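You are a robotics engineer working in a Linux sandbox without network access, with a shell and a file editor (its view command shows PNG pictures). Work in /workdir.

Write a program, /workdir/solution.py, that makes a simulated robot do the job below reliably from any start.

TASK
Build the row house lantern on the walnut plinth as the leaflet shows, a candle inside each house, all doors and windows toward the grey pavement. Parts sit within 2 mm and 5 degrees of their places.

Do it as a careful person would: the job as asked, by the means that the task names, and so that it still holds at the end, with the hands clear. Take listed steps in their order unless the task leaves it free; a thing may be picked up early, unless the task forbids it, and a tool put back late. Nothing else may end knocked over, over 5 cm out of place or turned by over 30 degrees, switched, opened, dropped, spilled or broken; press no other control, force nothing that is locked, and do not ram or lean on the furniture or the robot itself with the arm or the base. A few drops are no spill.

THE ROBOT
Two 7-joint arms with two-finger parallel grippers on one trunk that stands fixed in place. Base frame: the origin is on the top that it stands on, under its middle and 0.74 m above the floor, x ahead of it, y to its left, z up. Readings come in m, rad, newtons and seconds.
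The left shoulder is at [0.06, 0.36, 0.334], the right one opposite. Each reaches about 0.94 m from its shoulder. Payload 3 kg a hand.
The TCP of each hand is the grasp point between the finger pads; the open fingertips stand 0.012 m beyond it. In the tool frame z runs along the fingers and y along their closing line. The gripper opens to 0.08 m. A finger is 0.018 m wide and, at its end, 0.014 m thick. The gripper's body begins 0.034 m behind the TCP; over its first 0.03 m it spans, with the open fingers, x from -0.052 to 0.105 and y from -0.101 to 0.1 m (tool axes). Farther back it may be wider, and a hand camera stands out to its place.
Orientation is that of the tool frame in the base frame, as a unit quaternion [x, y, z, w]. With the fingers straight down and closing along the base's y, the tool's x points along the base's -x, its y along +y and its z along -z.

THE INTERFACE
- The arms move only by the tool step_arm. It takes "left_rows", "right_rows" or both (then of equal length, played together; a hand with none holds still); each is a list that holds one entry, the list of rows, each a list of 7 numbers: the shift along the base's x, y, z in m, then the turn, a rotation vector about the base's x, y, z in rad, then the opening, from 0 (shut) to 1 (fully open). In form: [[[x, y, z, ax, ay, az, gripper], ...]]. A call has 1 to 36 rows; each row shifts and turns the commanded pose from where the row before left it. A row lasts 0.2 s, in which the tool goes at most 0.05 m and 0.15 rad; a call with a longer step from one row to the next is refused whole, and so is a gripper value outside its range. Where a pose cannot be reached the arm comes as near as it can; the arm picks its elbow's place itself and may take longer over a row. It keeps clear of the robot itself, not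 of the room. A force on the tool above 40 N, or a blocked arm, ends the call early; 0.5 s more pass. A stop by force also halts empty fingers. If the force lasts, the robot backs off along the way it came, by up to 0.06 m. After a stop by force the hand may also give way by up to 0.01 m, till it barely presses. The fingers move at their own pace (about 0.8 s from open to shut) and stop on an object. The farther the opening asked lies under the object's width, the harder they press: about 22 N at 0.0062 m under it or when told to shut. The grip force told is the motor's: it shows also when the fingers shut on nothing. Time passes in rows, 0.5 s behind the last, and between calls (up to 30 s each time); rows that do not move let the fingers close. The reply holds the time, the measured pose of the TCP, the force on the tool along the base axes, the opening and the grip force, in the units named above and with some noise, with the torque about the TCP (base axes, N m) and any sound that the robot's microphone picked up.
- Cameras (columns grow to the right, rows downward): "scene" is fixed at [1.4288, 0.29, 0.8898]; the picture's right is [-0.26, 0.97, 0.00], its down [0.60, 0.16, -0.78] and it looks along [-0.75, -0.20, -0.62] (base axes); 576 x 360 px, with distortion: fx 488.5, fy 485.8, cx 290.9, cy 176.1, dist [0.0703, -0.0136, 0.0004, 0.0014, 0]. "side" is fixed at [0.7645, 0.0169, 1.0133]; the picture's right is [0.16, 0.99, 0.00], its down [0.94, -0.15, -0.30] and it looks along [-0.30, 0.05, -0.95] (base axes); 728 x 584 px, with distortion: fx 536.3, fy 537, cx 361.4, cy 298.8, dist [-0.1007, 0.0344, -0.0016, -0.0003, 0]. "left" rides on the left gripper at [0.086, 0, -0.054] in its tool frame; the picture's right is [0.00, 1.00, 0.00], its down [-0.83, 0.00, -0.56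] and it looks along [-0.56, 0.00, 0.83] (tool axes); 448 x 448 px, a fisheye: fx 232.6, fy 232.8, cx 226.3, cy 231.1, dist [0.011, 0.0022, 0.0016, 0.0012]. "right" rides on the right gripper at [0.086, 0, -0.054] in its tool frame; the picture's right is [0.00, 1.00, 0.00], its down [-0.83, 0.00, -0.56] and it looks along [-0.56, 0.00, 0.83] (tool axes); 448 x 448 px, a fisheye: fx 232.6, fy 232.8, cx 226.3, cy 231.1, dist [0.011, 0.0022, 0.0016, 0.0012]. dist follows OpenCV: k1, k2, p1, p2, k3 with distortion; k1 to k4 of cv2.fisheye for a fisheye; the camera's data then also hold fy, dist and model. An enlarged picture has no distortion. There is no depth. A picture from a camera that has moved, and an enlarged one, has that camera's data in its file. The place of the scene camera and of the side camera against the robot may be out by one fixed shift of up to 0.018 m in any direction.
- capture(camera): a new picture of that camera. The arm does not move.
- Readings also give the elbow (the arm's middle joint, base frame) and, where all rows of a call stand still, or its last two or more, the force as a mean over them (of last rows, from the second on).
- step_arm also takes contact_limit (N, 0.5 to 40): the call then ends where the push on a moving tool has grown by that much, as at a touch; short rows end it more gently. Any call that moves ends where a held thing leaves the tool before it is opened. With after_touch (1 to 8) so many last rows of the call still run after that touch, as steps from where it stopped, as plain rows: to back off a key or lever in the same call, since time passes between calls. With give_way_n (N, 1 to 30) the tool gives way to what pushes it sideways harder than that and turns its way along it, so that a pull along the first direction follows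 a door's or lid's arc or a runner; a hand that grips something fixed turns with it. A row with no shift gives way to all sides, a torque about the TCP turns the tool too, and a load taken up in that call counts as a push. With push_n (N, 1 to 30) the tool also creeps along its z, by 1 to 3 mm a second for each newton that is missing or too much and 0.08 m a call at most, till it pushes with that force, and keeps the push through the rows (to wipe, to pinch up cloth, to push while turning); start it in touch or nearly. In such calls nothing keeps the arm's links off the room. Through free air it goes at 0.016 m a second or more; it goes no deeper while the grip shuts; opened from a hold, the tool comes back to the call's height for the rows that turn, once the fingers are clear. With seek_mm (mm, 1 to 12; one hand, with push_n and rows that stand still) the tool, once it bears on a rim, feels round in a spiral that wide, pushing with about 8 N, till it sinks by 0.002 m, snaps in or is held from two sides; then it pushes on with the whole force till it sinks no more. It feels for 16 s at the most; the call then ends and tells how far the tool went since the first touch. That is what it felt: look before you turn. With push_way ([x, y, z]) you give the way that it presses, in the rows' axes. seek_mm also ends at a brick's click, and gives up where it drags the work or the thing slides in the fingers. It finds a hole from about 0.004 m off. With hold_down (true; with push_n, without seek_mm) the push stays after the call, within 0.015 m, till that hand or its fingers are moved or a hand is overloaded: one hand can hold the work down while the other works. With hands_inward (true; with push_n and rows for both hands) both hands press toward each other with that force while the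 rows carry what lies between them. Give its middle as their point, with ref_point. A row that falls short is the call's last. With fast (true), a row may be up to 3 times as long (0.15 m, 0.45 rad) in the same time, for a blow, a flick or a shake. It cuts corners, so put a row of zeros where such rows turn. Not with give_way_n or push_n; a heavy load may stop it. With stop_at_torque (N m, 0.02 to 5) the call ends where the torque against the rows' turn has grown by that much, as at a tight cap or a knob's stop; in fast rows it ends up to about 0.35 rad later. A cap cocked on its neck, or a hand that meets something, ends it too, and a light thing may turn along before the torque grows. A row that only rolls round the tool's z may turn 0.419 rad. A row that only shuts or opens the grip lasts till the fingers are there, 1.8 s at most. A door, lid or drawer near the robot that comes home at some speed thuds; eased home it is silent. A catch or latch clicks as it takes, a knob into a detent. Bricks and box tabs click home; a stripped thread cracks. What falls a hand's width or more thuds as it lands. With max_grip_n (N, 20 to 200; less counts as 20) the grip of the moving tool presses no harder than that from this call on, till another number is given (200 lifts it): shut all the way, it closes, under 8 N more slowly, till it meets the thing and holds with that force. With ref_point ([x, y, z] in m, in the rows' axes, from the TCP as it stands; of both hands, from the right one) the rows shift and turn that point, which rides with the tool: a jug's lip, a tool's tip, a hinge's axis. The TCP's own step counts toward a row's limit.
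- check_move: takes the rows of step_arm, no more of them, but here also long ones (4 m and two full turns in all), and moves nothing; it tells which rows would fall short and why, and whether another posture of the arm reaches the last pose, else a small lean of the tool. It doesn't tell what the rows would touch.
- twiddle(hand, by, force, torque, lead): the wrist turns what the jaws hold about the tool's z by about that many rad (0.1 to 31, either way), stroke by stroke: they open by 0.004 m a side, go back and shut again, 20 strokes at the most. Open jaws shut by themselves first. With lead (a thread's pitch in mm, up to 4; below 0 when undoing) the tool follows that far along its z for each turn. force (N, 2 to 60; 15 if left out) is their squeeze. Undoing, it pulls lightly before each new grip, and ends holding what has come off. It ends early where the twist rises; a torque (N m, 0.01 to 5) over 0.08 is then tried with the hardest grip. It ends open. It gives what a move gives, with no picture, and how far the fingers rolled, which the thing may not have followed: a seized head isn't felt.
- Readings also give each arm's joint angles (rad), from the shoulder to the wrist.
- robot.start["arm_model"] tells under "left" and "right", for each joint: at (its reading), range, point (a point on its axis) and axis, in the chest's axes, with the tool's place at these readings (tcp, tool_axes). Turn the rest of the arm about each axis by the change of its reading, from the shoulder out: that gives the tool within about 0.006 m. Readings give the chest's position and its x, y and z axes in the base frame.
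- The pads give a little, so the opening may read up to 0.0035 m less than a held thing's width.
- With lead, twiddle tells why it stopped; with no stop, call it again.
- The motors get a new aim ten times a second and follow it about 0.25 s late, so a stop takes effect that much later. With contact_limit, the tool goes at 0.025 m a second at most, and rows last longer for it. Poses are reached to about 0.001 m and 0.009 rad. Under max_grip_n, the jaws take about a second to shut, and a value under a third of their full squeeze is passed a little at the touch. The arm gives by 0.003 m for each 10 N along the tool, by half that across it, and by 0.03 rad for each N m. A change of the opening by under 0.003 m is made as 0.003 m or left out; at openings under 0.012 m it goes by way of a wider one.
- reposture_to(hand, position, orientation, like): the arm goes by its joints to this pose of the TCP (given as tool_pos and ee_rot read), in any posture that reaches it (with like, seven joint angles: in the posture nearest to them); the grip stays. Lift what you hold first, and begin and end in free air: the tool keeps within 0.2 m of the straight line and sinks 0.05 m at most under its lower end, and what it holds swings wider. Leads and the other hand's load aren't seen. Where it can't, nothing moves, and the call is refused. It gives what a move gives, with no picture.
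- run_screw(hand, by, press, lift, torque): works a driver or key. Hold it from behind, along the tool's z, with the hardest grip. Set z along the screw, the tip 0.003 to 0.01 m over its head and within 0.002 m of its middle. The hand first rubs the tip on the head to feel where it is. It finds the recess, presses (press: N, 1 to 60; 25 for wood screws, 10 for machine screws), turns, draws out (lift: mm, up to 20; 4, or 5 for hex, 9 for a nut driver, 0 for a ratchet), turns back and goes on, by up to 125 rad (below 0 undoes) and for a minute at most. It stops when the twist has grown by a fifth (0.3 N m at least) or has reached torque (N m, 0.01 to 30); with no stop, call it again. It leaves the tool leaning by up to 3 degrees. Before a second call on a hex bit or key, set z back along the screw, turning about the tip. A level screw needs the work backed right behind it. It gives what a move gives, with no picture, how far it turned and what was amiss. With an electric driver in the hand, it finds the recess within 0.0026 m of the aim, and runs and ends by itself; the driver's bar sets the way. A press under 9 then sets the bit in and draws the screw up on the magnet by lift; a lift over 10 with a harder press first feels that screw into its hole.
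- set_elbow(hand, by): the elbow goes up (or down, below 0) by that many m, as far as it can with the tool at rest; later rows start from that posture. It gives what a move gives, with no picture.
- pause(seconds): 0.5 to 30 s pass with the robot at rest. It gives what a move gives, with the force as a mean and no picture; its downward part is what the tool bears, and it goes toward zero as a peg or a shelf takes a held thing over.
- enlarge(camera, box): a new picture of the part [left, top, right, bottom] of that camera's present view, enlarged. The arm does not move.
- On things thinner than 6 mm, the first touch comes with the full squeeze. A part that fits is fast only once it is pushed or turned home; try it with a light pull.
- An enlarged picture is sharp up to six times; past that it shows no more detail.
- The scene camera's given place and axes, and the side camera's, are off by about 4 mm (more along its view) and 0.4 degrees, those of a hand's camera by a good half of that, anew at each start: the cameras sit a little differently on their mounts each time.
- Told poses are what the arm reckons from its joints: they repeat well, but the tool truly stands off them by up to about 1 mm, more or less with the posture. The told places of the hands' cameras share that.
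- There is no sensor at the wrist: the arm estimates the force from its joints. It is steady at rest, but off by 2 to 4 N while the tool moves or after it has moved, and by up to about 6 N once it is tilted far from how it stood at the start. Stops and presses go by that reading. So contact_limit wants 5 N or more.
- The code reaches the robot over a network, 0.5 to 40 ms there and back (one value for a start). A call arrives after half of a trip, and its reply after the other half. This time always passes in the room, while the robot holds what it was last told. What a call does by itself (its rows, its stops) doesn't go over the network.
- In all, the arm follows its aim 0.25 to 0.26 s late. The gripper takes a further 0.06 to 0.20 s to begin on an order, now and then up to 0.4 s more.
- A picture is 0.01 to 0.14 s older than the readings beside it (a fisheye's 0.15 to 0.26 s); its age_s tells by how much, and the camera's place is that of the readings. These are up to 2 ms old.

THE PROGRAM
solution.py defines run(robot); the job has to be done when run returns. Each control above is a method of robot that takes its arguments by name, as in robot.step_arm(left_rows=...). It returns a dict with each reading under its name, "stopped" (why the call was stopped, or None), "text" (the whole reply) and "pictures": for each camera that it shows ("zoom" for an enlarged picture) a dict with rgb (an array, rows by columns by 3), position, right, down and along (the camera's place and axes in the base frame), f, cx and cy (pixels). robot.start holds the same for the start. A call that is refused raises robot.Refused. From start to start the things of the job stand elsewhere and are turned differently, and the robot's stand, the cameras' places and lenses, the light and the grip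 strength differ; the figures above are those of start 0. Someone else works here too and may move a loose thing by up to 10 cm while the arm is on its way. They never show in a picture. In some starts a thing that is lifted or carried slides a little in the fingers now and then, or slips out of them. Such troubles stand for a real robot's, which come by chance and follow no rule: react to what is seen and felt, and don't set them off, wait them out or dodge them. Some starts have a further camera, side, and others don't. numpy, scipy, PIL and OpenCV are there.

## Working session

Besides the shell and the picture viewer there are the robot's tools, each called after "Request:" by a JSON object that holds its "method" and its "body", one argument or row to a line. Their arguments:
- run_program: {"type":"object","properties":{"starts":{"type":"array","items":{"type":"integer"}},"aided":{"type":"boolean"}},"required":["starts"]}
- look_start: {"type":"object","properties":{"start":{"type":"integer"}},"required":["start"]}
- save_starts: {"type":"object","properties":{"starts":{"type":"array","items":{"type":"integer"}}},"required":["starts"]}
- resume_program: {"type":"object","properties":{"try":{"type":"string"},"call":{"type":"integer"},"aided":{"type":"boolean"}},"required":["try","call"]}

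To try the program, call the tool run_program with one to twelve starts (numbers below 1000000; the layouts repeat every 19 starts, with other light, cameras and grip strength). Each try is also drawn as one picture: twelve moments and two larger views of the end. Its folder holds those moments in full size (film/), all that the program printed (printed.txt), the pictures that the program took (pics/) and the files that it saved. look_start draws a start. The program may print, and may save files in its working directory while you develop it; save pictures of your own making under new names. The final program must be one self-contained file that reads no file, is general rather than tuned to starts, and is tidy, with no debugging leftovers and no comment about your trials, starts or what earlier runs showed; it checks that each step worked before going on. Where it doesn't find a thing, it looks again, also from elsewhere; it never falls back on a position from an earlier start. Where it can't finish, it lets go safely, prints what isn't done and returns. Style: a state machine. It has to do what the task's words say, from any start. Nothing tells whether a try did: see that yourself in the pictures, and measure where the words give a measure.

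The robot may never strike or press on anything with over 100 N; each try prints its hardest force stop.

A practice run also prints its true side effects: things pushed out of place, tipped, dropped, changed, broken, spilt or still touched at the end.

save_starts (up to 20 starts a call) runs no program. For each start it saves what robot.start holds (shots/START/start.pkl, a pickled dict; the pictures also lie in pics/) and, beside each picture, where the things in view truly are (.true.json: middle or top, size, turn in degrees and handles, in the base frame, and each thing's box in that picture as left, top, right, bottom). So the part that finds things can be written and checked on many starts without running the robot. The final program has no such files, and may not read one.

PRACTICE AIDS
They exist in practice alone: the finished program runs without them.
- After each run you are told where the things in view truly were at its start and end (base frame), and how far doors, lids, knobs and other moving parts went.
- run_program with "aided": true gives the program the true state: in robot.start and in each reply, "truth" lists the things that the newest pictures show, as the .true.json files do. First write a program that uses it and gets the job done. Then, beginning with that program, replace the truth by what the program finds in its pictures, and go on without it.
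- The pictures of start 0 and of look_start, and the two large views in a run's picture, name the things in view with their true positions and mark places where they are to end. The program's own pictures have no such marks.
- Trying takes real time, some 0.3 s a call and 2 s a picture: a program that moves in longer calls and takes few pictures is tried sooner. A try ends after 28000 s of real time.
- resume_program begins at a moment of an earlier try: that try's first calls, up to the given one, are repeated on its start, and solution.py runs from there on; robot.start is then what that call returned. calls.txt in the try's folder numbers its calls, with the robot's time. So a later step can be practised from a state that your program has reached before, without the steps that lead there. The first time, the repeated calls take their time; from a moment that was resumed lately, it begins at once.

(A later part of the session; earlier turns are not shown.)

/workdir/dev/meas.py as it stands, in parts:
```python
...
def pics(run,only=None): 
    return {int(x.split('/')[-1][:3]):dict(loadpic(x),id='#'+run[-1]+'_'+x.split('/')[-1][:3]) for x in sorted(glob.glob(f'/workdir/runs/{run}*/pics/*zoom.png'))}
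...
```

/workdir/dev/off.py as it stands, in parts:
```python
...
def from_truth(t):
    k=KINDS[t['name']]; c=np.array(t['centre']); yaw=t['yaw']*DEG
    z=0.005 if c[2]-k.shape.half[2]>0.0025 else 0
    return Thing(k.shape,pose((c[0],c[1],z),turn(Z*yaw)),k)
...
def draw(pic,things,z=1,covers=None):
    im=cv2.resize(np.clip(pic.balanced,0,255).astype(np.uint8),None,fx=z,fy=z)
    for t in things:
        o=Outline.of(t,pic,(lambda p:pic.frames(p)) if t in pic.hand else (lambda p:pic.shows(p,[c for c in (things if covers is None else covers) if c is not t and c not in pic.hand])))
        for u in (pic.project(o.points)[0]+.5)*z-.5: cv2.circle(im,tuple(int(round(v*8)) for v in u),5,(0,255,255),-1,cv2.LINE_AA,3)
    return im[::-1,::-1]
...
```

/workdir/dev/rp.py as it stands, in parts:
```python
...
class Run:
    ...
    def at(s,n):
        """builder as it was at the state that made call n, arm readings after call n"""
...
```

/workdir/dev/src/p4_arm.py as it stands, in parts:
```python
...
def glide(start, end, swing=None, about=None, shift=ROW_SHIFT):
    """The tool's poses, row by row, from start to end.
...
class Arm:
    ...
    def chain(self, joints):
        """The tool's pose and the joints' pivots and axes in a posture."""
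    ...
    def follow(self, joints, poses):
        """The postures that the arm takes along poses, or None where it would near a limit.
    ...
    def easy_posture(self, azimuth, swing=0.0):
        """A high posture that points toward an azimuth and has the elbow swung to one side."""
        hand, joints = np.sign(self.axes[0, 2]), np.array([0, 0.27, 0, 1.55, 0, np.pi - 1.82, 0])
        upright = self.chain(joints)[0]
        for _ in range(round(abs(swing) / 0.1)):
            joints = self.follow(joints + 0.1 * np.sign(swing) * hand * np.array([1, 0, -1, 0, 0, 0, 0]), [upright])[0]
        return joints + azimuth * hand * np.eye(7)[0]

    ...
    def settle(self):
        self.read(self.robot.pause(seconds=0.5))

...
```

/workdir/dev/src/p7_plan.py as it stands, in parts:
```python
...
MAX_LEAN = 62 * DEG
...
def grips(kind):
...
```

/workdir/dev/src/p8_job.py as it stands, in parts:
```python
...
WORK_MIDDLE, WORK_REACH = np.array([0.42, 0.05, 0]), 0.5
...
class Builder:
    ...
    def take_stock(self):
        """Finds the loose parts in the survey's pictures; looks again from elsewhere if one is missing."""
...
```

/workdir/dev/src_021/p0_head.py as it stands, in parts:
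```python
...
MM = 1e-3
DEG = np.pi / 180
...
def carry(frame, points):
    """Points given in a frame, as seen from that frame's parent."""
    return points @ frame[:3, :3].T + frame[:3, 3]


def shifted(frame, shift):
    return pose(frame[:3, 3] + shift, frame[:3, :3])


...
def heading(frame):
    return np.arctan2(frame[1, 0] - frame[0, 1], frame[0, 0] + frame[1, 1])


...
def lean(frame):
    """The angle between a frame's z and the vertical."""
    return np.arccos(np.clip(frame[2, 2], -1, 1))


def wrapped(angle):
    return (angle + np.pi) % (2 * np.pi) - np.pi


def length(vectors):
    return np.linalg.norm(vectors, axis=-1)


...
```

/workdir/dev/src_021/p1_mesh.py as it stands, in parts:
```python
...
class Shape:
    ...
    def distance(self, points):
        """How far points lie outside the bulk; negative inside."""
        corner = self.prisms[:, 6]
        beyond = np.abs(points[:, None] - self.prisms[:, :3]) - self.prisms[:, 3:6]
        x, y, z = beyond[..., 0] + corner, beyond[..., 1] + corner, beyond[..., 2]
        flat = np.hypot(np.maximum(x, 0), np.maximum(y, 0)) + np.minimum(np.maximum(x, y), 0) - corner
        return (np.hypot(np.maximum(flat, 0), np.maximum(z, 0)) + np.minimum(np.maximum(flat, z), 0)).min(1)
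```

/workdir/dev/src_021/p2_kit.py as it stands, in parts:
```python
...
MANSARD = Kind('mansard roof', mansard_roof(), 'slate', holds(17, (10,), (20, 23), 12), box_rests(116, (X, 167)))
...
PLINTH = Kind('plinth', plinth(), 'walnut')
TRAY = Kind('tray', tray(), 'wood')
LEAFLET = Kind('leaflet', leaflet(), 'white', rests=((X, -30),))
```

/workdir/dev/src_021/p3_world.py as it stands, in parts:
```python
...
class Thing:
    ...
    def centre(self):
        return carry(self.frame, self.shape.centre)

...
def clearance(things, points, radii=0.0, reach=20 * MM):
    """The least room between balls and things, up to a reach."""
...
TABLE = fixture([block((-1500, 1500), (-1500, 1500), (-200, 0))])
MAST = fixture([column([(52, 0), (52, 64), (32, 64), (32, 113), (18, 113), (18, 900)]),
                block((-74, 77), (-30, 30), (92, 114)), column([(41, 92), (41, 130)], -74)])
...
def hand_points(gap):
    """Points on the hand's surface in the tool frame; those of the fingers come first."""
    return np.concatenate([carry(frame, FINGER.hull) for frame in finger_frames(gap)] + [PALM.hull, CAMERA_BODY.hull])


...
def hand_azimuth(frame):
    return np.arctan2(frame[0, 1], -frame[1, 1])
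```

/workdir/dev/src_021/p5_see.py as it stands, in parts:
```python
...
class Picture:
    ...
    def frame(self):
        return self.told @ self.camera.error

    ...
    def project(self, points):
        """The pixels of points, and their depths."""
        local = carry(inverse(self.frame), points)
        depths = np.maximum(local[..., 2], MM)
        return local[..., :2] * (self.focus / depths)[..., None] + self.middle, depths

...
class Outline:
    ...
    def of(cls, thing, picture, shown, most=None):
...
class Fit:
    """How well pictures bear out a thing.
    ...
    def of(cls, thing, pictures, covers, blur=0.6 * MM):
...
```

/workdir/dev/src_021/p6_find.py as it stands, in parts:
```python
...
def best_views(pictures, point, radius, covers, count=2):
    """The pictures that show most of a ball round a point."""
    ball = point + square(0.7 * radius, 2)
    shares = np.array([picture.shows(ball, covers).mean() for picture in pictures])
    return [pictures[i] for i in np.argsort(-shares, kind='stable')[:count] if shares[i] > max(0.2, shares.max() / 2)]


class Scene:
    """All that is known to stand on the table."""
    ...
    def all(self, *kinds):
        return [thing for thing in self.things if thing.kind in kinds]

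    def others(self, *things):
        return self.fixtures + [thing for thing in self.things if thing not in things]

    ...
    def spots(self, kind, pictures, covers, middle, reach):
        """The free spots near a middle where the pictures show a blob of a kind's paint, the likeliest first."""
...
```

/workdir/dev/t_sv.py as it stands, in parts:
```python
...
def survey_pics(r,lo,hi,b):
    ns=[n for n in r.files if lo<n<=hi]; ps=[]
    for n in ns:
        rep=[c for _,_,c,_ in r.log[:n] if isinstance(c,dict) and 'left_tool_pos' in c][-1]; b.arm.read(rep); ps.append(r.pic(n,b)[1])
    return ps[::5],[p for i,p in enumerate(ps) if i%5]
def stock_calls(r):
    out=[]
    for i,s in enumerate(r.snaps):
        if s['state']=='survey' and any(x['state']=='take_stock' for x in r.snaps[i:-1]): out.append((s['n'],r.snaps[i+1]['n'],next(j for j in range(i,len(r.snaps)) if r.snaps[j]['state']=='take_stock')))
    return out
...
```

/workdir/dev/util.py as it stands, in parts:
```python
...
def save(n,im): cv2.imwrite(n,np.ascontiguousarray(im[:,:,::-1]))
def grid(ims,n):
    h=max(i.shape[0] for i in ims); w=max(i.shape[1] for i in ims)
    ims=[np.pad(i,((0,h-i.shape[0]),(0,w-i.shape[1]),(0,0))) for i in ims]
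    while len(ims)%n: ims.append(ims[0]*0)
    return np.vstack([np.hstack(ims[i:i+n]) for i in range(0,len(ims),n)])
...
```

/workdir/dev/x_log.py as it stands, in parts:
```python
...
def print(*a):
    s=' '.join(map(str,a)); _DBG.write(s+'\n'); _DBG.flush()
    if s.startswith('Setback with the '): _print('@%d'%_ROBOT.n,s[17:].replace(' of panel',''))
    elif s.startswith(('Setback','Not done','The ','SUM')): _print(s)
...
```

Request:
{"method": "run_program", "body": {
  "starts": [27,29,32,31,34,23,25],
  "aided": true
}}

```text
start 27: the program ran to its end; ended at 1233 s after 1018 calls; force stops 0; side effects: none; picture: runs/023_start27/film.png
truly, at the start (base frame, m): walnut plinth middle [0.435, 0.005, 0.013], turned -128.0 degrees; battery candle middle [0.486, 0.245, 0.021], turned 43.0 degrees; red ground floor piece middle [0.247, -0.219, 0.029], turned 45.0 degrees; red upper floor piece middle [0.306, -0.161, 0.026], turned 44.0 degrees; gable roof piece middle [0.599, 0.132, 0.023], turned 46.0 degrees; battery candle middle [0.588, 0.28, 0.021], turned -95.0 degrees; teal ground floor piece middle [0.146, -0.244, 0.029], turned -26.0 degrees; teal upper floor piece middle [0.193, -0.047, 0.026], turned 42.0 degrees; teal upper floor piece middle [0.134, -0.106, 0.026], turned 47.0 degrees; flat roof piece middle [0.25, -0.104, 0.017], turned 44.0 degrees; chimney pot middle [0.572, 0.378, 0.016], turned 102.0 degrees; battery candle middle [0.658, 0.191, 0.021], turned 48.0 degrees; yellow ground floor piece middle [0.191, -0.163, 0.029], turned 45.0 degrees; yellow upper floor piece middle [0.542, 0.189, 0.026], turned 47.0 degrees; mansard roof piece middle [0.076, -0.165, 0.023], turned 45.0 degrees; chimney pot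 middle [0.747, 0.17, 0.011], turned 82.0 degrees
truly, at the end (base frame, m): walnut plinth middle [0.435, 0.005, 0.013], turned -128.0 degrees; battery candle middle [0.476, 0.047, 0.032], turned 8.0 degrees; red ground floor piece middle [0.475, 0.047, 0.04], turned -128.0 degrees; red upper floor piece middle [0.476, 0.048, 0.079], turned -128.0 degrees; gable roof piece middle [0.476, 0.048, 0.112], turned -128.0 degrees; battery candle middle [0.44, 0.001, 0.032], turned -119.0 degrees; teal ground floor piece middle [0.439, 0.002, 0.04], turned -128.0 degrees; teal upper floor piece middle [0.439, 0.002, 0.079], turned -128.0 degrees; teal upper floor piece middle [0.439, 0.002, 0.115], turned -128.0 degrees; flat roof piece middle [0.44, 0.001, 0.142], turned -128.0 degrees; chimney pot middle [0.44, -0.014, 0.155], turned 7.0 degrees; battery candle middle [0.404, -0.044, 0.032], turned -24.0 degrees; yellow ground floor piece middle [0.403, -0.044, 0.04], turned -128.0 degrees; yellow upper floor piece middle [0.403, -0.044, 0.079], turned -129.0 degrees; mansard roof piece middle [0.404, -0.044, 0.112], turned -129.0 degrees; chimney pot middle [0.418, -0.045, 0.132], turned -14.0 degrees
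@141 candle 2: the fingers do not hold it
@145 candle 2: the part has gone
@340 teal ground floor 3: a part is set aside
@683 mansard roof 6: a part is set aside
@939 gable roof 6: it is 1.5 mm and 0.0 degrees off
The lantern is built.
SUM calls 1018 t 1233 real 1340 maxcpu 27 rss 428 worst 0.9 0.7 chimney pot

start 29: the program ran to its end; ended at 1145 s after 925 calls; force stops 0; side effects: none; picture: runs/023_start29/film.png
truly, at the start (base frame, m): walnut plinth middle [0.403, 0.019, 0.013], turned -92.0 degrees; battery candle middle [0.486, 0.245, 0.021], turned 43.0 degrees; red ground floor piece middle [0.325, -0.261, 0.024], turned 102.0 degrees; red upper floor piece middle [0.306, -0.161, 0.026], turned 44.0 degrees; gable roof piece middle [0.599, 0.132, 0.023], turned 46.0 degrees; battery candle middle [0.474, 0.521, 0.016], turned -140.0 degrees; teal ground floor piece middle [0.132, -0.221, 0.029], turned 42.0 degrees; teal upper floor piece middle [0.193, -0.047, 0.026], turned 42.0 degrees; teal upper floor piece middle [0.134, -0.106, 0.026], turned 47.0 degrees; flat roof piece middle [0.25, -0.104, 0.017], turned 44.0 degrees; chimney pot middle [0.636, 0.218, 0.016], turned -116.0 degrees; battery candle middle [0.762, 0.183, 0.016], turned 93.0 degrees; yellow ground floor piece middle [0.222, -0.197, 0.029], turned 95.0 degrees; yellow upper floor piece middle [0.542, 0.189, 0.026], turned 47.0 degrees; mansard roof piece middle [0.076, -0.165, 0.023], turned 45.0 degrees; chimney pot middle [0.508, 0.283, 0.016], turned 175.0 degrees
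truly, at the end (base frame, m): walnut plinth middle [0.403, 0.019, 0.013], turned -92.0 degrees; battery candle middle [0.41, 0.077, 0.032], turned -28.0 degrees; red ground floor piece middle [0.41, 0.077, 0.04], turned -92.0 degrees; red upper floor piece middle [0.411, 0.077, 0.079], turned -93.0 degrees; gable roof piece middle [0.41, 0.077, 0.112], turned -93.0 degrees; battery candle middle [0.406, -0.039, 0.032], turned 148.0 degrees; teal ground floor piece middle [0.408, 0.019, 0.04], turned -92.0 degrees; teal upper floor piece middle [0.408, 0.019, 0.079], turned -92.0 degrees; teal upper floor piece middle [0.408, 0.019, 0.115], turned -92.0 degrees; flat roof piece middle [0.408, 0.02, 0.142], turned -92.0 degrees; chimney pot middle [0.417, 0.007, 0.155], turned -153.0 degrees; battery candle middle [0.408, 0.019, 0.032], turned 58.0 degrees; yellow ground floor piece middle [0.406, -0.039, 0.04], turned -92.0 degrees; yellow upper floor piece middle [0.406, -0.039, 0.079], turned -92.0 degrees; mansard roof piece middle [0.406, -0.039, 0.112], turned -92.0 degrees; chimney pot middle [0.418, -0.032, 0.132], turned -5.0 degrees
@441 teal upper floor 5: stopped in row 6 (left hand): the held thing left the tool; the commanded pose is now the measured one
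@664 flat roof 6: it is 1.4 mm and 0.1 degrees off
The lantern is built.
SUM calls 925 t 1145 real 1219 maxcpu 20 rss 433 worst 1.3 0.4 flat roof

start 32: the program ran to its end; ended at 1135 s after 924 calls; force stops 0; side effects: none; picture: runs/023_start32/film.png
truly, at the start (base frame, m): walnut plinth middle [0.388, 0.056, 0.013], turned -167.0 degrees; battery candle middle [0.486, 0.245, 0.021], turned 43.0 degrees; red ground floor piece middle [0.217, -0.247, 0.029], turned -114.0 degrees; red upper floor piece middle [0.306, -0.161, 0.026], turned 44.0 degrees; gable roof piece middle [0.599, 0.132, 0.023], turned 46.0 degrees; battery candle middle [0.702, 0.128, 0.016], turned 127.0 degrees; teal ground floor piece middle [0.132, -0.221, 0.029], turned 42.0 degrees; teal upper floor piece middle [0.193, -0.047, 0.026], turned 42.0 degrees; teal upper floor piece middle [0.134, -0.106, 0.026], turned 47.0 degrees; flat roof piece middle [0.25, -0.104, 0.017], turned 44.0 degrees; chimney pot middle [0.651, 0.16, 0.016], turned 32.0 degrees; battery candle middle [0.771, 0.201, 0.016], turned 169.0 degrees; yellow ground floor piece middle [0.191, -0.163, 0.029], turned 45.0 degrees; yellow upper floor piece middle [0.542, 0.189, 0.026], turned 47.0 degrees; mansard roof piece middle [0.076, -0.165, 0.023], turned 45.0 degrees; chimney pot middle [0.537, 0.283, 0.016], turned 39.0 degrees
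truly, at the end (base frame, m): walnut plinth middle [0.388, 0.055, 0.013], turned -167.0 degrees; battery candle middle [0.446, 0.064, 0.032], turned 19.0 degrees; red ground floor piece middle [0.446, 0.064, 0.04], turned -167.0 degrees; red upper floor piece middle [0.447, 0.064, 0.079], turned -167.0 degrees; gable roof piece middle [0.447, 0.064, 0.112], turned -167.0 degrees; battery candle middle [0.39, 0.05, 0.032], turned 103.0 degrees; teal ground floor piece middle [0.389, 0.05, 0.04], turned -167.0 degrees; teal upper floor piece middle [0.39, 0.05, 0.079], turned -167.0 degrees; teal upper floor piece middle [0.389, 0.05, 0.115], turned -167.0 degrees; flat roof piece middle [0.389, 0.05, 0.142], turned -167.0 degrees; chimney pot middle [0.379, 0.038, 0.155], turned 19.0 degrees; battery candle middle [0.333, 0.037, 0.032], turned 145.0 degrees; yellow ground floor piece middle [0.333, 0.037, 0.04], turned -167.0 degrees; yellow upper floor piece middle [0.332, 0.037, 0.079], turned -167.0 degrees; mansard roof piece middle [0.332, 0.037, 0.112], turned -167.0 degrees; chimney pot middle [0.343, 0.027, 0.132], turned 69.0 degrees
@279 yellow ground floor 3: stopped in row 5 (left hand): the held thing left the tool; the commanded pose is now the measured one
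@633 mansard roof 6: it found no way there; nothing moved
@645 mansard roof 6: a part is set aside
The lantern is built.
SUM calls 924 t 1135 real 1199 maxcpu 19 rss 398 worst 1.1 -0.0 gable roof

start 31: the program ran to its end; ended at 1162 s after 897 calls; force stops 0; side effects: none; picture: runs/023_start31/film.png
truly, at the start (base frame, m): walnut plinth middle [0.406, -0.018, 0.013], turned 120.0 degrees; battery candle middle [0.486, 0.245, 0.021], turned 43.0 degrees; red ground floor piece middle [0.243, -0.195, 0.029], turned 50.0 degrees; red upper floor piece middle [0.297, -0.132, 0.026], turned 49.0 degrees; gable roof piece middle [0.599, 0.132, 0.023], turned 46.0 degrees; battery candle middle [0.631, 0.22, 0.021], turned -129.0 degrees; teal ground floor piece middle [0.153, -0.229, 0.029], turned 166.0 degrees; teal upper floor piece middle [0.175, -0.028, 0.026], turned 47.0 degrees; teal upper floor piece middle [0.121, -0.091, 0.026], turned 51.0 degrees; flat roof piece middle [0.236, -0.08, 0.017], turned 48.0 degrees; chimney pot middle [0.67, 0.282, 0.016], turned -109.0 degrees; battery candle middle [0.771, 0.193, 0.016], turned 110.0 degrees; yellow ground floor piece middle [0.182, -0.143, 0.029], turned 49.0 degrees; yellow upper floor piece middle [0.542, 0.189, 0.026], turned 47.0 degrees; mansard roof piece middle [0.067, -0.154, 0.023], turned 49.0 degrees; chimney pot middle [0.472, 0.335, 0.011], turned 17.0 degrees
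truly, at the end (base frame, m): walnut plinth middle [0.406, -0.018, 0.013], turned 120.0 degrees; battery candle middle [0.431, -0.07, 0.032], turned 8.0 degrees; red ground floor piece middle [0.431, -0.07, 0.04], turned 120.0 degrees; red upper floor piece middle [0.431, -0.071, 0.079], turned 120.0 degrees; gable roof piece middle [0.431, -0.071, 0.112], turned 121.0 degrees; battery candle middle [0.401, -0.02, 0.032], turned -164.0 degrees; teal ground floor piece middle [0.402, -0.02, 0.04], turned 120.0 degrees; teal upper floor piece middle [0.401, -0.02, 0.079], turned 120.0 degrees; teal upper floor piece middle [0.401, -0.02, 0.115], turned 121.0 degrees; flat roof piece middle [0.401, -0.02, 0.142], turned 121.0 degrees; chimney pot middle [0.385, -0.014, 0.155], turned -121.0 degrees; battery candle middle [0.373, 0.029, 0.032], turned 74.0 degrees; yellow ground floor piece middle [0.372, 0.03, 0.04], turned 120.0 degrees; yellow upper floor piece middle [0.372, 0.031, 0.079], turned 121.0 degrees; mansard roof piece middle [0.373, 0.031, 0.112], turned 121.0 degrees; chimney pot middle [0.366, 0.018, 0.132], turned -153.0 degrees
@246 teal ground floor 3: a part is set aside
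@568 mansard roof 6: it found no way there; nothing moved
@581 mansard roof 6: a part is set aside
The lantern is built.
SUM calls 897 t 1162 real 1228 maxcpu 16 rss 398 worst 1.8 0.4 chimney pot

start 34: the program ran to its end; ended at 1526 s after 1286 calls; force stops 0; side effects: none; picture: runs/023_start34/film.png
truly, at the start (base frame, m): walnut plinth middle [0.412, -0.005, 0.013], turned -76.0 degrees; battery candle middle [0.486, 0.245, 0.021], turned 43.0 degrees; red ground floor piece middle [0.247, -0.219, 0.029], turned 45.0 degrees; red upper floor piece middle [0.306, -0.161, 0.026], turned 44.0 degrees; gable roof piece middle [0.599, 0.132, 0.023], turned 46.0 degrees; battery candle middle [0.653, 0.269, 0.021], turned -169.0 degrees; teal ground floor piece middle [0.153, -0.222, 0.029], turned 46.0 degrees; teal upper floor piece middle [0.193, -0.047, 0.026], turned 42.0 degrees; teal upper floor piece middle [0.134, -0.106, 0.026], turned 47.0 degrees; flat roof piece middle [0.25, -0.104, 0.017], turned 44.0 degrees; chimney pot middle [0.653, 0.186, 0.016], turned 88.0 degrees; battery candle middle [0.716, 0.222, 0.021], turned -46.0 degrees; yellow ground floor piece middle [0.191, -0.163, 0.029], turned 45.0 degrees; yellow upper floor piece middle [0.542, 0.189, 0.026], turned 47.0 degrees; mansard roof piece middle [0.076, -0.165, 0.023], turned 45.0 degrees; chimney pot middle [0.479, 0.338, 0.007], turned 43.0 degrees
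truly, at the end (base frame, m): walnut plinth middle [0.412, -0.005, 0.013], turned -76.0 degrees; battery candle middle [0.404, 0.052, 0.032], turned 19.0 degrees; red ground floor piece middle [0.404, 0.053, 0.04], turned -77.0 degrees; red upper floor piece middle [0.403, 0.052, 0.079], turned -76.0 degrees; gable roof piece middle [0.403, 0.053, 0.112], turned -76.0 degrees; battery candle middle [0.417, -0.004, 0.032], turned 155.0 degrees; teal ground floor piece middle [0.417, -0.004, 0.04], turned -76.0 degrees; teal upper floor piece middle [0.417, -0.005, 0.079], turned -76.0 degrees; teal upper floor piece middle [0.417, -0.005, 0.115], turned -77.0 degrees; flat roof piece middle [0.417, -0.005, 0.142], turned -77.0 degrees; chimney pot middle [0.43, -0.015, 0.155], turned 53.0 degrees; battery candle middle [0.432, -0.061, 0.032], turned 134.0 degrees; yellow ground floor piece middle [0.431, -0.06, 0.04], turned -76.0 degrees; yellow upper floor piece middle [0.431, -0.06, 0.079], turned -76.0 degrees; mansard roof piece middle [0.076, -0.165, 0.023], turned 45.0 degrees; chimney pot middle [0.479, 0.338, 0.007], turned 43.0 degrees
@526 mansard roof 6: there is no way to grip it
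@574 mansard roof 6: there is no way to grip it
@625 mansard roof 6: there is no way to grip it
@707 mansard roof 6: there is no way to grip it
@758 flat roof 6: it is 1.1 mm and 0.1 degrees off
@801 mansard roof 6: there is no way to grip it
@849 mansard roof 6: there is no way to grip it
@900 mansard roof 6: there is no way to grip it
@949 mansard roof 6: there is no way to grip it
@1001 mansard roof 6: there is no way to grip it
@1050 mansard roof 6: there is no way to grip it
Not done: the mansard roof of panel 6, the chimney pot of panel 7
SUM calls 1286 t 1526 real 1717 maxcpu 30 rss 403 worst 1.1 0.3 chimney pot

start 23: the program ran to its end; ended at 1061 s after 877 calls; force stops 0; side effects: none; picture: runs/023_start23/film.png
truly, at the start (base frame, m): walnut plinth middle [0.427, -0.018, 0.013], turned 114.0 degrees; battery candle middle [0.486, 0.245, 0.021], turned 43.0 degrees; red ground floor piece middle [0.223, -0.257, 0.029], turned -125.0 degrees; red upper floor piece middle [0.306, -0.161, 0.026], turned 44.0 degrees; gable roof piece middle [0.599, 0.132, 0.023], turned 46.0 degrees; battery candle middle [0.696, 0.123, 0.016], turned 126.0 degrees; teal ground floor piece middle [0.132, -0.221, 0.029], turned 42.0 degrees; teal upper floor piece middle [0.193, -0.047, 0.026], turned 42.0 degrees; teal upper floor piece middle [0.134, -0.106, 0.026], turned 47.0 degrees; flat roof piece middle [0.25, -0.104, 0.017], turned 44.0 degrees; chimney pot middle [0.463, 0.316, 0.011], turned 72.0 degrees; battery candle middle [0.585, 0.353, 0.021], turned 105.0 degrees; yellow ground floor piece middle [0.191, -0.163, 0.029], turned 45.0 degrees; yellow upper floor piece middle [0.542, 0.189, 0.026], turned 47.0 degrees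; mansard roof piece middle [0.076, -0.165, 0.023], turned 45.0 degrees; chimney pot middle [0.512, 0.386, 0.011], turned -54.0 degrees
truly, at the end (base frame, m): walnut plinth middle [0.428, -0.018, 0.013], turned 114.0 degrees; battery candle middle [0.424, -0.02, 0.032], turned -4.0 degrees; red ground floor piece middle [0.448, -0.073, 0.04], turned 115.0 degrees; red upper floor piece middle [0.448, -0.073, 0.079], turned 114.0 degrees; gable roof piece middle [0.448, -0.073, 0.112], turned 114.0 degrees; battery candle middle [0.448, -0.073, 0.032], turned 104.0 degrees; teal ground floor piece middle [0.424, -0.02, 0.04], turned 114.0 degrees; teal upper floor piece middle [0.424, -0.02, 0.079], turned 114.0 degrees; teal upper floor piece middle [0.423, -0.02, 0.115], turned 114.0 degrees; flat roof piece middle [0.423, -0.02, 0.142], turned 114.0 degrees; chimney pot middle [0.392, 0.021, 0.132], turned -96.0 degrees; battery candle middle [0.4, 0.033, 0.032], turned -52.0 degrees; yellow ground floor piece middle [0.399, 0.033, 0.04], turned 114.0 degrees; yellow upper floor piece middle [0.4, 0.033, 0.079], turned 114.0 degrees; mansard roof piece middle [0.4, 0.033, 0.112], turned 114.0 degrees; chimney pot middle [0.41, -0.013, 0.155], turned -148.0 degrees
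@66 candle 2: the part has gone
The lantern is built.
SUM calls 877 t 1061 real 1143 maxcpu 27 rss 421 worst 0.8 -0.4 tree

start 25: the program ran to its end; ended at 1150 s after 987 calls; force stops 0; side effects: none; picture: runs/023_start25/film.png
truly, at the start (base frame, m): walnut plinth middle [0.417, 0.037, 0.013], turned 118.0 degrees; battery candle middle [0.518, 0.201, 0.021], turned 54.0 degrees; red ground floor piece middle [0.178, -0.28, 0.029], turned -129.0 degrees; red upper floor piece middle [0.296, -0.153, 0.026], turned 43.0 degrees; gable roof piece middle [0.649, 0.111, 0.023], turned 56.0 degrees; battery candle middle [0.647, 0.204, 0.021], turned -51.0 degrees; teal ground floor piece middle [0.12, -0.209, 0.029], turned 41.0 degrees; teal upper floor piece middle [0.185, -0.037, 0.026], turned 41.0 degrees; teal upper floor piece middle [0.125, -0.094, 0.026], turned 46.0 degrees; flat roof piece middle [0.24, -0.095, 0.017], turned 42.0 degrees; chimney pot middle [0.662, 0.252, 0.016], turned -19.0 degrees; battery candle middle [0.699, 0.143, 0.021], turned -173.0 degrees; yellow ground floor piece middle [0.18, -0.152, 0.029], turned 43.0 degrees; yellow upper floor piece middle [0.584, 0.156, 0.026], turned 57.0 degrees; mansard roof piece middle [0.065, -0.151, 0.023], turned 43.0 degrees; chimney pot middle [0.564, 0.234, 0.016], turned 152.0 degrees
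truly, at the end (base frame, m): walnut plinth middle [0.417, 0.036, 0.013], turned 118.0 degrees; battery candle middle [0.441, -0.018, 0.032], turned -5.0 degrees; red ground floor piece middle [0.441, -0.017, 0.04], turned 118.0 degrees; red upper floor piece middle [0.44, -0.018, 0.079], turned 119.0 degrees; gable roof piece middle [0.441, -0.018, 0.112], turned 119.0 degrees; battery candle middle [0.412, 0.034, 0.032], turned -87.0 degrees; teal ground floor piece middle [0.413, 0.034, 0.04], turned 118.0 degrees; teal upper floor piece middle [0.413, 0.034, 0.079], turned 118.0 degrees; teal upper floor piece middle [0.413, 0.034, 0.115], turned 119.0 degrees; flat roof piece middle [0.413, 0.034, 0.142], turned 118.0 degrees; chimney pot middle [0.399, 0.04, 0.155], turned -31.0 degrees; battery candle middle [0.386, 0.085, 0.032], turned 164.0 degrees; yellow ground floor piece middle [0.386, 0.085, 0.04], turned 118.0 degrees; yellow upper floor piece middle [0.386, 0.085, 0.079], turned 118.0 degrees; mansard roof piece middle [0.386, 0.086, 0.112], turned 118.0 degrees; chimney pot middle [0.379, 0.073, 0.132], turned 140.0 degrees
@81 candle 2: it does not go down
@161 candle 2: the fingers do not hold it
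@165 candle 2: the part has gone
The lantern is built.
SUM calls 987 t 1150 real 1257 maxcpu 21 rss 402 worst 1.0 -0.1 tree
```

```bash
cd /workdir/runs; grep -n -B6 -A6 "no way to grip" 023_start34/debug.txt | head -24 | cut -c1-170; grep -B4 -A8 "no way there" 023_start31/debug.txt | cut -c1-170; grep -h "mansard" -A3 022*/debug.txt 023*/debug.txt | grep "plan>" | cut -c1-150; cat ../dev/t_why3.py | head -40
```

```text
144-    build@513 True err -0.4 0.2 y-0.4
145-    refit@513 red upper floor e0.76 p0.60 s913 moved [0. 0. 0.] err -0.5 0.8 y0.4
146-    feel -0.4 force [-0.6  1.1  1.4]
147-    trim [-0.2 -0.2  0.2]
148-    build@526 True err -0.3 -0.3 y-0.3
149-choose>INSPECT n526 t646 real783 cpu0 == the mansard roof of panel 6
150:Setback with the mansard roof of panel 6: there is no way to grip it
151-plan>SURVEY n526 t646 real796 cpu8 
152-survey>TAKE_STOCK n558 t674 real824 cpu1 21 things
153-take_stock>MEASURE n558 t674 real824 cpu0 21 things
154-    gauge@574 4 views cam [-1.2  2.  -0.3] [ 0.24  0.23 -0.13] plinth e0.82 err -0.1 -0.9 y-0.1
155-    5(-0.3 -0.3 z-0.2 y-0.2 e64) 6(-0.1 -0.5 z0.8 y-0.1 e63) 7(0.3 -0.7 z0.5 y-0.4 e61) 8(-0.6 0.3 z0.2 y-0.0 e71) 9(0.3 0.1 z0.4 y0.3 e78) 10(-0.6 -0.7 z0.6 y-0.3 e7
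156-choose>INSPECT n574 t691 real842 cpu0 == the mansard roof of panel 6
157:Setback with the mansard roof of panel 6: there is no way to grip it
158-plan>SURVEY n574 t691 real852 cpu7 
159-survey>TAKE_STOCK n606 t718 real880 cpu1 21 things
160-take_stock>MEASURE n606 t718 real881 cpu0 21 things
161-    gauge@625 4 views cam [-0.9  2.  -0.2] [0.27 0.16 0.01] plinth e0.81 err -0.0 -1.1 y-0.2
162-    5(-0.5 -0.4 z-0.3 y-0.1 e66) 6(-0.1 -0.3 z0.2 y-0.0 e60) 7(0.4 -0.6 z0.1 y-0.5 e56) 8(-0.6 0.2 z0.1 y-0.1 e67) 9(0.3 0.0 z0.3 y0.2 e75) 10(-0.6 -0.6 z0.6 y-0.1 e7
163-choose>INSPECT n625 t747 real905 cpu0 == the mansard roof of panel 6
164:Setback with the mansard roof of panel 6: there is no way to grip it
165-plan>SURVEY n625 t747 real912 cpu6 
166-survey>TAKE_STOCK n657 t772 real934 cpu0 21 things
167-take_stock>MEASURE n657 t772 real934 cpu1 21 things
plan>APPROACH n556 t696 real815 cpu9 left final=True az50 tilt-10 gap64 at [0.003 0.    0.023]
    refit@560 mansard roof e0.80 p0.89 s305 moved [-1.3  0.9 -0.2] err 1.0 2.3 y0.4
    feel 1.0 force [0.2 0.  0.8]
grasp>TRANSPORT n565 t709 real824 cpu0 gap 51.7
Setback with the mansard roof of panel 6: it found no way there; nothing moved
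    held@576 e0.86 p0.94 s270 moved [-0.5 -0.4  1.4] turn 0.3 err 0.7 0.7 y0.5
    stopped@580: in row 8 (left hand): the force on the tool changed by as much as was asked; the c
    feel 14.2 force [ 0.7 -0.2  1.3]
Setback with the mansard roof of panel 6: a part is set aside
choose>INSPECT n581 t739 real866 cpu0 == the mansard roof of panel 6
    examine@586 mansard roof 1 e0.87 p0.55 s476 lead 69 lean 0 err -0.7 0.5 y0.2
plan>APPROACH n588 t750 real875 cpu0 left final=True az-41 tilt-10 gap64 at [0.003 0.    0.023]
    refit@593 mansard roof e0.88 p0.91 s305 moved [ 1.2 -0.3 -0.8] err 0.5 0.3 y0.4
plan>APPROACH n614 t739 real825 cpu3 left final=True az-127 tilt40 gap64 at [-0.015  0.     0.021]
plan>APPROACH n586 t689 real799 cpu3 left final=True az-135 tilt40 gap64 at [-0.015  0.     0.021]
plan>APPROACH n673 t755 real871 cpu6 left final=True az48 tilt-10 gap64 at [0.003 0.    0.023]
plan>APPROACH n626 t787 real923 cpu30 left final=False az48 tilt-10 gap64 at [0.003 0.    0.023]
plan>APPROACH n651 t822 real961 cpu0 left final=True az45 tilt10 gap64 at [-0.003  0.     0.02 ]
plan>APPROACH n524 t607 real725 cpu5 left final=True az45 tilt-0 gap64 at [0.    0.    0.023]
plan>APPROACH n587 t675 real783 cpu1 left final=True az41 tilt-20 gap64 at [0.006 0.    0.019]
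plan>APPROACH n556 t646 real779 cpu5 left final=True az44 tilt-10 gap64 at [0.003 0.    0.023]
plan>APPROACH n574 t688 real802 cpu7 left final=True az45 tilt-0 gap64 at [0.    0.    0.023]
plan>APPROACH n691 t782 real929 cpu5 left final=True az44 tilt-10 gap64 at [0.003 0.    0.023]
plan>APPROACH n662 t767 real925 cpu16 left final=False az45 tilt-30 gap59 at [0.011 0.    0.023]
plan>APPROACH n689 t825 real959 cpu1 left final=True az-135 tilt20 gap64 at [-0.006  0.     0.019]
plan>APPROACH n586 t724 real845 cpu6 left final=True az45 tilt-10 gap64 at [0.003 0.    0.023]
plan>APPROACH n556 t696 real815 cpu9 left final=True az50 tilt-10 gap64 at [0.003 0.    0.023]
plan>APPROACH n588 t750 real875 cpu0 left final=True az-41 tilt-10 gap64 at [0.003 0.    0.023]
plan>APPROACH n621 t759 real858 cpu8 left final=True az45 tilt-10 gap64 at [0.003 0.    0.023]
plan>APPROACH n651 t797 real897 cpu0 left final=True az-45 tilt0 gap64 at [0.   0.   0.02]
plan>SURVEY n526 t646 real796 cpu8 
plan>SURVEY n574 t691 real852 cpu7 
plan>SURVEY n625 t747 real912 cpu6 
plan>SURVEY n707 t838 real995 cpu6 
plan>SURVEY n801 t943 real1113 cpu6 
plan>SURVEY n849 t989 real1159 cpu7 
plan>SURVEY n900 t1047 real1210 cpu6 
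plan>SURVEY n949 t1098 real1273 cpu8 
plan>SURVEY n1001 t1162 real1355 cpu7 
plan>SURVEY n1050 t1215 real1413 cpu6 
from off import *
K={k.name:k for k in list(KINDS.values())+[TRAY,LEAFLET,PLINTH]}
st=int(sys.argv[1]); kind=MANSARD
class R: start=start(st)
L,Rr=Arm(R,'left'),Arm(R,'right'); S=Scene([MAST,L.pedestal,Rr.pedestal])
S.things=[Thing(K[n].shape,f,K[n]) for n,f in pickle.load(open('scene_10.pkl','rb')) if n in('tray','leaflet')]
part=[from_truth(t) for t in truth(st) if 'mansard' in t['name']][0]
names={id(MAST):'mast',id(L.pedestal):'Lp',id(Rr.pedestal):'Rp',id(TABLE):'table'}
nm=lambda t:names.get(id(t)) or t.kind.name[:7]
print(Rr.limits.round(2).tolist())
for g in grips(kind):
  if abs(g.cost-1.2)>.01 and abs(g.cost-4.2)>.01: continue
  tool=part.frame@g.frame
  if np.pi-lean(tool)>MAX_LEAN: continue
  hp=carry(tool,hand_points(g.width+7*MM)); things=S.others(part)+[TABLE]
  hc=min((clearance([t],hp)*1e3,nm(t)) for t in things)
  if hc[0]<-6: continue
  out=[]
  for A,a in((L,-60),(Rr,60)):
    for sw in (-130,-90,-50,0,50,90,130):
        try: j=A.easy_posture(a*DEG,sw*DEG)
        except Exception: continue
        t0=A.chain(j)[0]; over=shifted(tool,.15*Z)
        for k in(0,1):
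            w=wrapped(hand_azimuth(over)-hand_azimuth(t0)); w-=k*2*np.pi*np.sign(w)
            ps=A.follow(j,glide(t0,over,w,A.base)+glide(over,tool))
            if ps:
                c,r=(np.concatenate(x) for x in zip(*map(A.links,ps[-6:])))
                lc=clearance([t for t in things if t is not A.pedestal],c,r)*1e3
                if lc>0: out.append('%s%d:%.0f'%(A.name[0],sw,lc))
  if out: print('%.1f az%.0f tilt%.0f hand %.0f %s'%(g.cost,hand_azimuth(tool)/DEG,(np.pi-lean(tool))/DEG*np.sign(tool[2,0]+1e-9),*hc),*out)
```

```bash
cd /workdir/dev; cat > t_why4.py <<'EOF'
from rp import *
np.set_printoptions(precision=2,suppress=True,linewidth=160)
r=Run(sys.argv[1]); b=r.at(int(sys.argv[2])); S=b.scene; L,Rr=b.arms; part=S.all(MANSARD)[0]
names={id(MAST):'mast',id(L.pedestal):'Lp',id(Rr.pedestal):'Rp',id(TABLE):'table'}
nm=lambda t:names.get(id(t)) or t.kind.name[:7]
print(part.centre*1e3,heading(part.frame)/DEG,[(nm(t),t.centre) for t in S.things if length(t.centre-part.centre)<.15])
things=S.others(part)+[TABLE]
for g in grips(MANSARD):
  if not any(abs(g.cost-.6*k)<.01 for k in map(int,sys.argv[3:])): continue
  tool=part.frame@g.frame
  if np.pi-lean(tool)>MAX_LEAN: continue
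  hp=carry(tool,hand_points(g.width+7*MM))
  hc=min((clearance([t],hp)*1e3,nm(t)) for t in things)
  if hc[0]<0: continue
  out=[]
  for A,a in((L,-60),(Rr,60)):
    for sw in (-90,-50,0,50,70,90,110,130):
        try: j=A.easy_posture(a*DEG,sw*DEG)
        except Exception: continue
        t0=A.chain(j)[0]; over=shifted(tool,.1*Z)
        for k in(0,1):
            w=wrapped(hand_azimuth(over)-hand_azimuth(t0)); w-=k*2*np.pi*np.sign(w)
            ps=A.follow(j,glide(t0,over,w,A.base)+glide(over,tool))
            if ps:
                c,rr=(np.concatenate(x) for x in zip(*map(A.links,ps)))
                lc=min((clearance([t],c,rr)*1e3,nm(t),t) for t in things if t is not A.pedestal) if 0 else min(((clearance([t],c,rr)*1e3,nm(t),t) for t in things if t is not A.pedestal),key=lambda x:x[0])
                ball=np.argmin(lc[2].distance(c,rr+.02)-rr)%13
                if lc[0]>-8: out.append('%s%d:%.0f%s%d'%(A.name[0],sw,lc[0],lc[1][:2],ball))
  print('%d az%.0f tilt%.0f hand %.0f %s'%(g.cost/.6+.1,hand_azimuth(tool)/DEG,(np.pi-lean(tool))/DEG*np.sign(tool[2,0]+1e-9),*hc),*out)
EOF
python3 t_why4.py 023_start34 527 0 1 5 6 7 | cut -c1-200; python3 -c "
from rp import *
print(list(enumerate(MANSARD.pads)))"
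```

```text
[ 52.99 143.5   22.08] -42.504006576101034 [('mansard', array([0.05, 0.14, 0.02]))]
[(0, (1, 0, 17)), (1, (1, 0, 20)), (2, (1, 0, 23)), (3, (1, -10, 17)), (4, (1, 10, 17)), (5, (0, 0, 12)), (6, (0, 0, 15)), (7, (0, 0, 18)), (8, (0, -10, 12)), (9, (0, 10, 12))]
```

```bash
cd /workdir/dev; cat > t_fp.py <<'EOF'
from t_sv import *
r=Run(sys.argv[1]); kind=MANSARD; ims=[]
for lo,hi,j in stock_calls(r)[:int(sys.argv[2])]:
    b=r.at(r.snaps[j+1]['n']+1); wides,tiles=survey_pics(r,lo,hi,b); S=b.scene
    got=S.all(kind)[0]; tr=[from_truth(t) for t in b.truth if 'mansard' in t['name']][0]
    S.things.remove(got)
    print('spots',[s[:2].round(2).tolist() for s in S.spots(kind,tiles,S.others(),WORK_MIDDLE,WORK_REACH)[:8]])
    for t in (got,tr):
        cov=S.others(); v=best_views(tiles,t.centre,t.shape.radius,cov); f=Fit.of(settle(t,v,cov,3*MM),v,cov)
        print(lo,t.centre.round(3),'views',len(v),'e%.2f p%.2f s%.0f'%(f.edges,f.paint,f.seen*1e3),'lean %.0f'%(lean(t.frame)/DEG))
        for p in v[:1]:
            im=draw(p,[f.thing]); c=p.project(t.centre)[0].astype(int); im=cv2.copyMakeBorder(im,200,200,200,200,0); k=im.shape[0]-400; c=c*k//448+200
            ims.append(cv2.resize(im[c[1]-120:c[1]+120,c[0]-120:c[0]+120],(360,360)))
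save('/tmp/a.png',grid(ims,4))
EOF
python3 t_fp.py 023_start34 4; grep -n "def draw" -A10 off.py | head -14
```

```text
spots [[0.08, -0.17], [0.32, 0.42], [0.25, -0.11], [0.14, 0.06], [0.26, 0.17], [0.02, 0.15], [0.42, 0.31], [0.34, 0.23]]
0 [0.053 0.144 0.022] views 1 e0.42 p0.77 s239 lean 163
0 [ 0.076 -0.165  0.023] views 1 e0.70 p0.69 s481 lean 0
spots [[0.08, -0.17], [0.25, -0.11], [0.33, 0.41], [0.25, 0.16], [0.14, 0.06], [0.39, -0.05], [0.38, -0.04], [0.37, 0.03]]
526 [0.053 0.144 0.022] views 0 e0.00 p0.00 s0 lean 163
526 [ 0.076 -0.165  0.023] views 2 e0.60 p0.79 s742 lean 0
spots [[0.08, -0.16], [0.32, 0.41], [0.25, -0.11], [0.15, 0.07], [0.26, 0.17], [0.06, -0.01], [0.42, 0.32], [0.38, -0.03]]
574 [0.053 0.144 0.022] views 0 e0.00 p0.00 s0 lean 163
574 [ 0.076 -0.165  0.023] views 2 e0.54 p0.73 s907 lean 0
spots [[0.08, -0.17], [0.32, 0.42], [0.25, -0.11], [0.14, 0.06], [0.26, 0.17], [0.02, 0.15], [0.42, 0.31], [0.36, 0.25]]
625 [0.053 0.144 0.022] views 1 e0.46 p0.74 s219 lean 163
625 [ 0.076 -0.165  0.023] views 1 e0.71 p0.65 s481 lean 0
20:def draw(pic,things,z=1,covers=None):
21-    im=cv2.resize(np.clip(pic.balanced,0,255).astype(np.uint8),None,fx=z,fy=z)
22-    for t in things:
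23-        o=Outline.of(t,pic,(lambda p:pic.frames(p)) if t in pic.hand else (lambda p:pic.shows(p,[c for c in (things if covers is None else covers) if c is not t and c not in pic.hand])))
24-        for u in (pic.project(o.points)[0]+.5)*z-.5: cv2.circle(im,tuple(int(round(v*8)) for v in u),5,(0,255,255),-1,cv2.LINE_AA,3)
25-    return im[::-1,::-1]
26-LOGS=sorted(glob.glob('/workdir/runs/00[89]*/log.pkl'))
```

View /tmp/a.png

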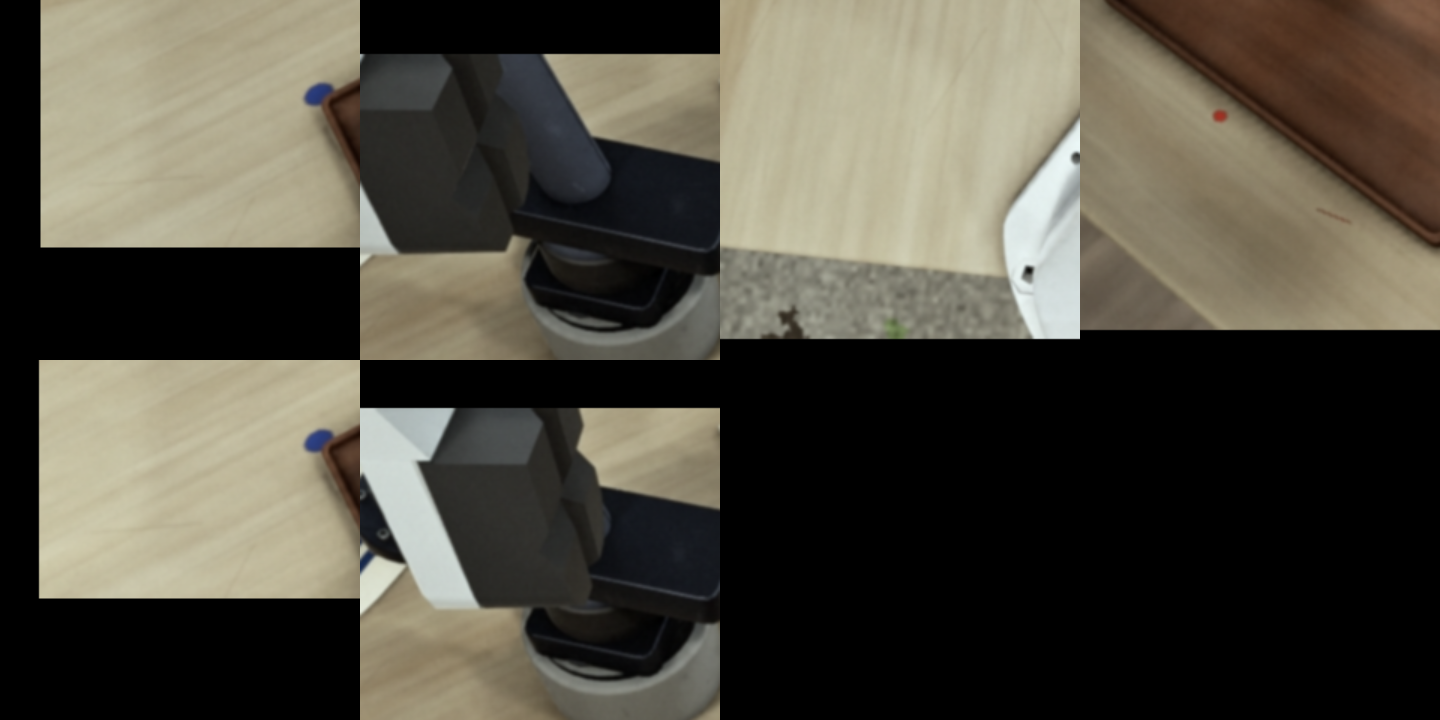

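```bash
cd /workdir/dev; cat > t_fp2.py <<'EOF'
from t_sv import *
r=Run(sys.argv[1]); lo,hi,j=stock_calls(r)[0]
b=r.at(r.snaps[j]['n']+1); b.scene.things=b.scene.all(TRAY,PLINTH,LEAFLET); b.wides,b.tiles=survey_pics(r,lo,hi,b); tiles=b.tiles
f0=Scene.examine; a0=Scene.admit; ims=[]
def ex(s,kind,rests,spot,pics,cov):
    f=f0(s,kind,rests,spot,pics,cov)
    if kind is MANSARD:
        print(len(rests),spot.round(3),len(pics),'->',f.thing.centre.round(3),'yaw %.0f e%.2f p%.2f s%.0f'%(heading(f.thing.frame)/DEG,f.edges,f.paint,f.seen*1e3))
        if f.edges>.4: ims.append(draw(pics[0],s.things+[f.thing]))
    return f
def ad(s,fit):
    n=len(s.things); a0(s,fit)
    if fit.thing.kind is MANSARD:
        print('admit',len(s.things)>n,[(o.kind.name,round(clearance([o],carry(fit.thing.frame,fit.thing.shape.hull[::3]))*1e3,1),o.centre.round(3)) for o in s.things if length(o.centre-fit.thing.centre)<.12])
Scene.examine=ex; Scene.admit=ad
b.take_stock(); save('/tmp/a.png',grid(ims[:3],3))
EOF
python3 t_fp2.py 023_start34 | cut -c1-250
```

```text
1 [ 0.076 -0.166  0.026] 1 -> [ 0.072 -0.153  0.023] yaw -46 e0.38 p0.77 s346
1 [0.316 0.418 0.026] 1 -> [0.306 0.417 0.018] yaw -48 e0.29 p0.90 s294
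1 [ 0.252 -0.106  0.026] 2 -> [ 0.248 -0.106  0.023] yaw -46 e0.31 p0.71 s799
1 [0.144 0.062 0.026] 2 -> [0.121 0.083 0.018] yaw -143 e0.04 p0.86 s305
1 [0.256 0.166 0.026] 2 -> [0.231 0.19  0.018] yaw 129 e0.21 p0.93 s148
1 [0.716 0.222 0.026] 2 -> [0.712 0.219 0.023] yaw 130 e0.13 p0.35 s887
1 [0.652 0.27  0.026] 2 -> [0.645 0.262 0.023] yaw 91 e0.15 p0.39 s901
1 [0.488 0.246 0.026] 2 -> [0.482 0.257 0.023] yaw -43 e0.16 p0.35 s782
5 [ 0.076 -0.166  0.026] 1 -> [ 0.078 -0.162  0.017] yaw -165 e0.39 p0.48 s601
5 [0.316 0.418 0.026] 1 -> [0.348 0.419 0.026] yaw 130 e0.27 p0.90 s313
5 [ 0.252 -0.106  0.026] 2 -> [ 0.25  -0.105  0.021] yaw -139 e0.32 p0.47 s1113
5 [0.144 0.062 0.026] 2 -> [0.13  0.07  0.016] yaw -46 e0.25 p0.86 s593
5 [0.256 0.166 0.026] 2 -> [0.234 0.189 0.027] yaw -16 e0.33 p0.93 s334
5 [0.02  0.154 0.026] 1 -> [0.047 0.151 0.022] yaw -53 e0.48 p0.68 s242
5 [0.42  0.314 0.026] 2 -> [0.394 0.339 0.028] yaw -50 e0.32 p0.70 s716
5 [0.336 0.23  0.026] 2 -> [0.319 0.226 0.021] yaw -57 e0.19 p0.51 s570
admit True [('mansard roof', np.float64(-4.0), array([0.047, 0.151, 0.022]))]
```

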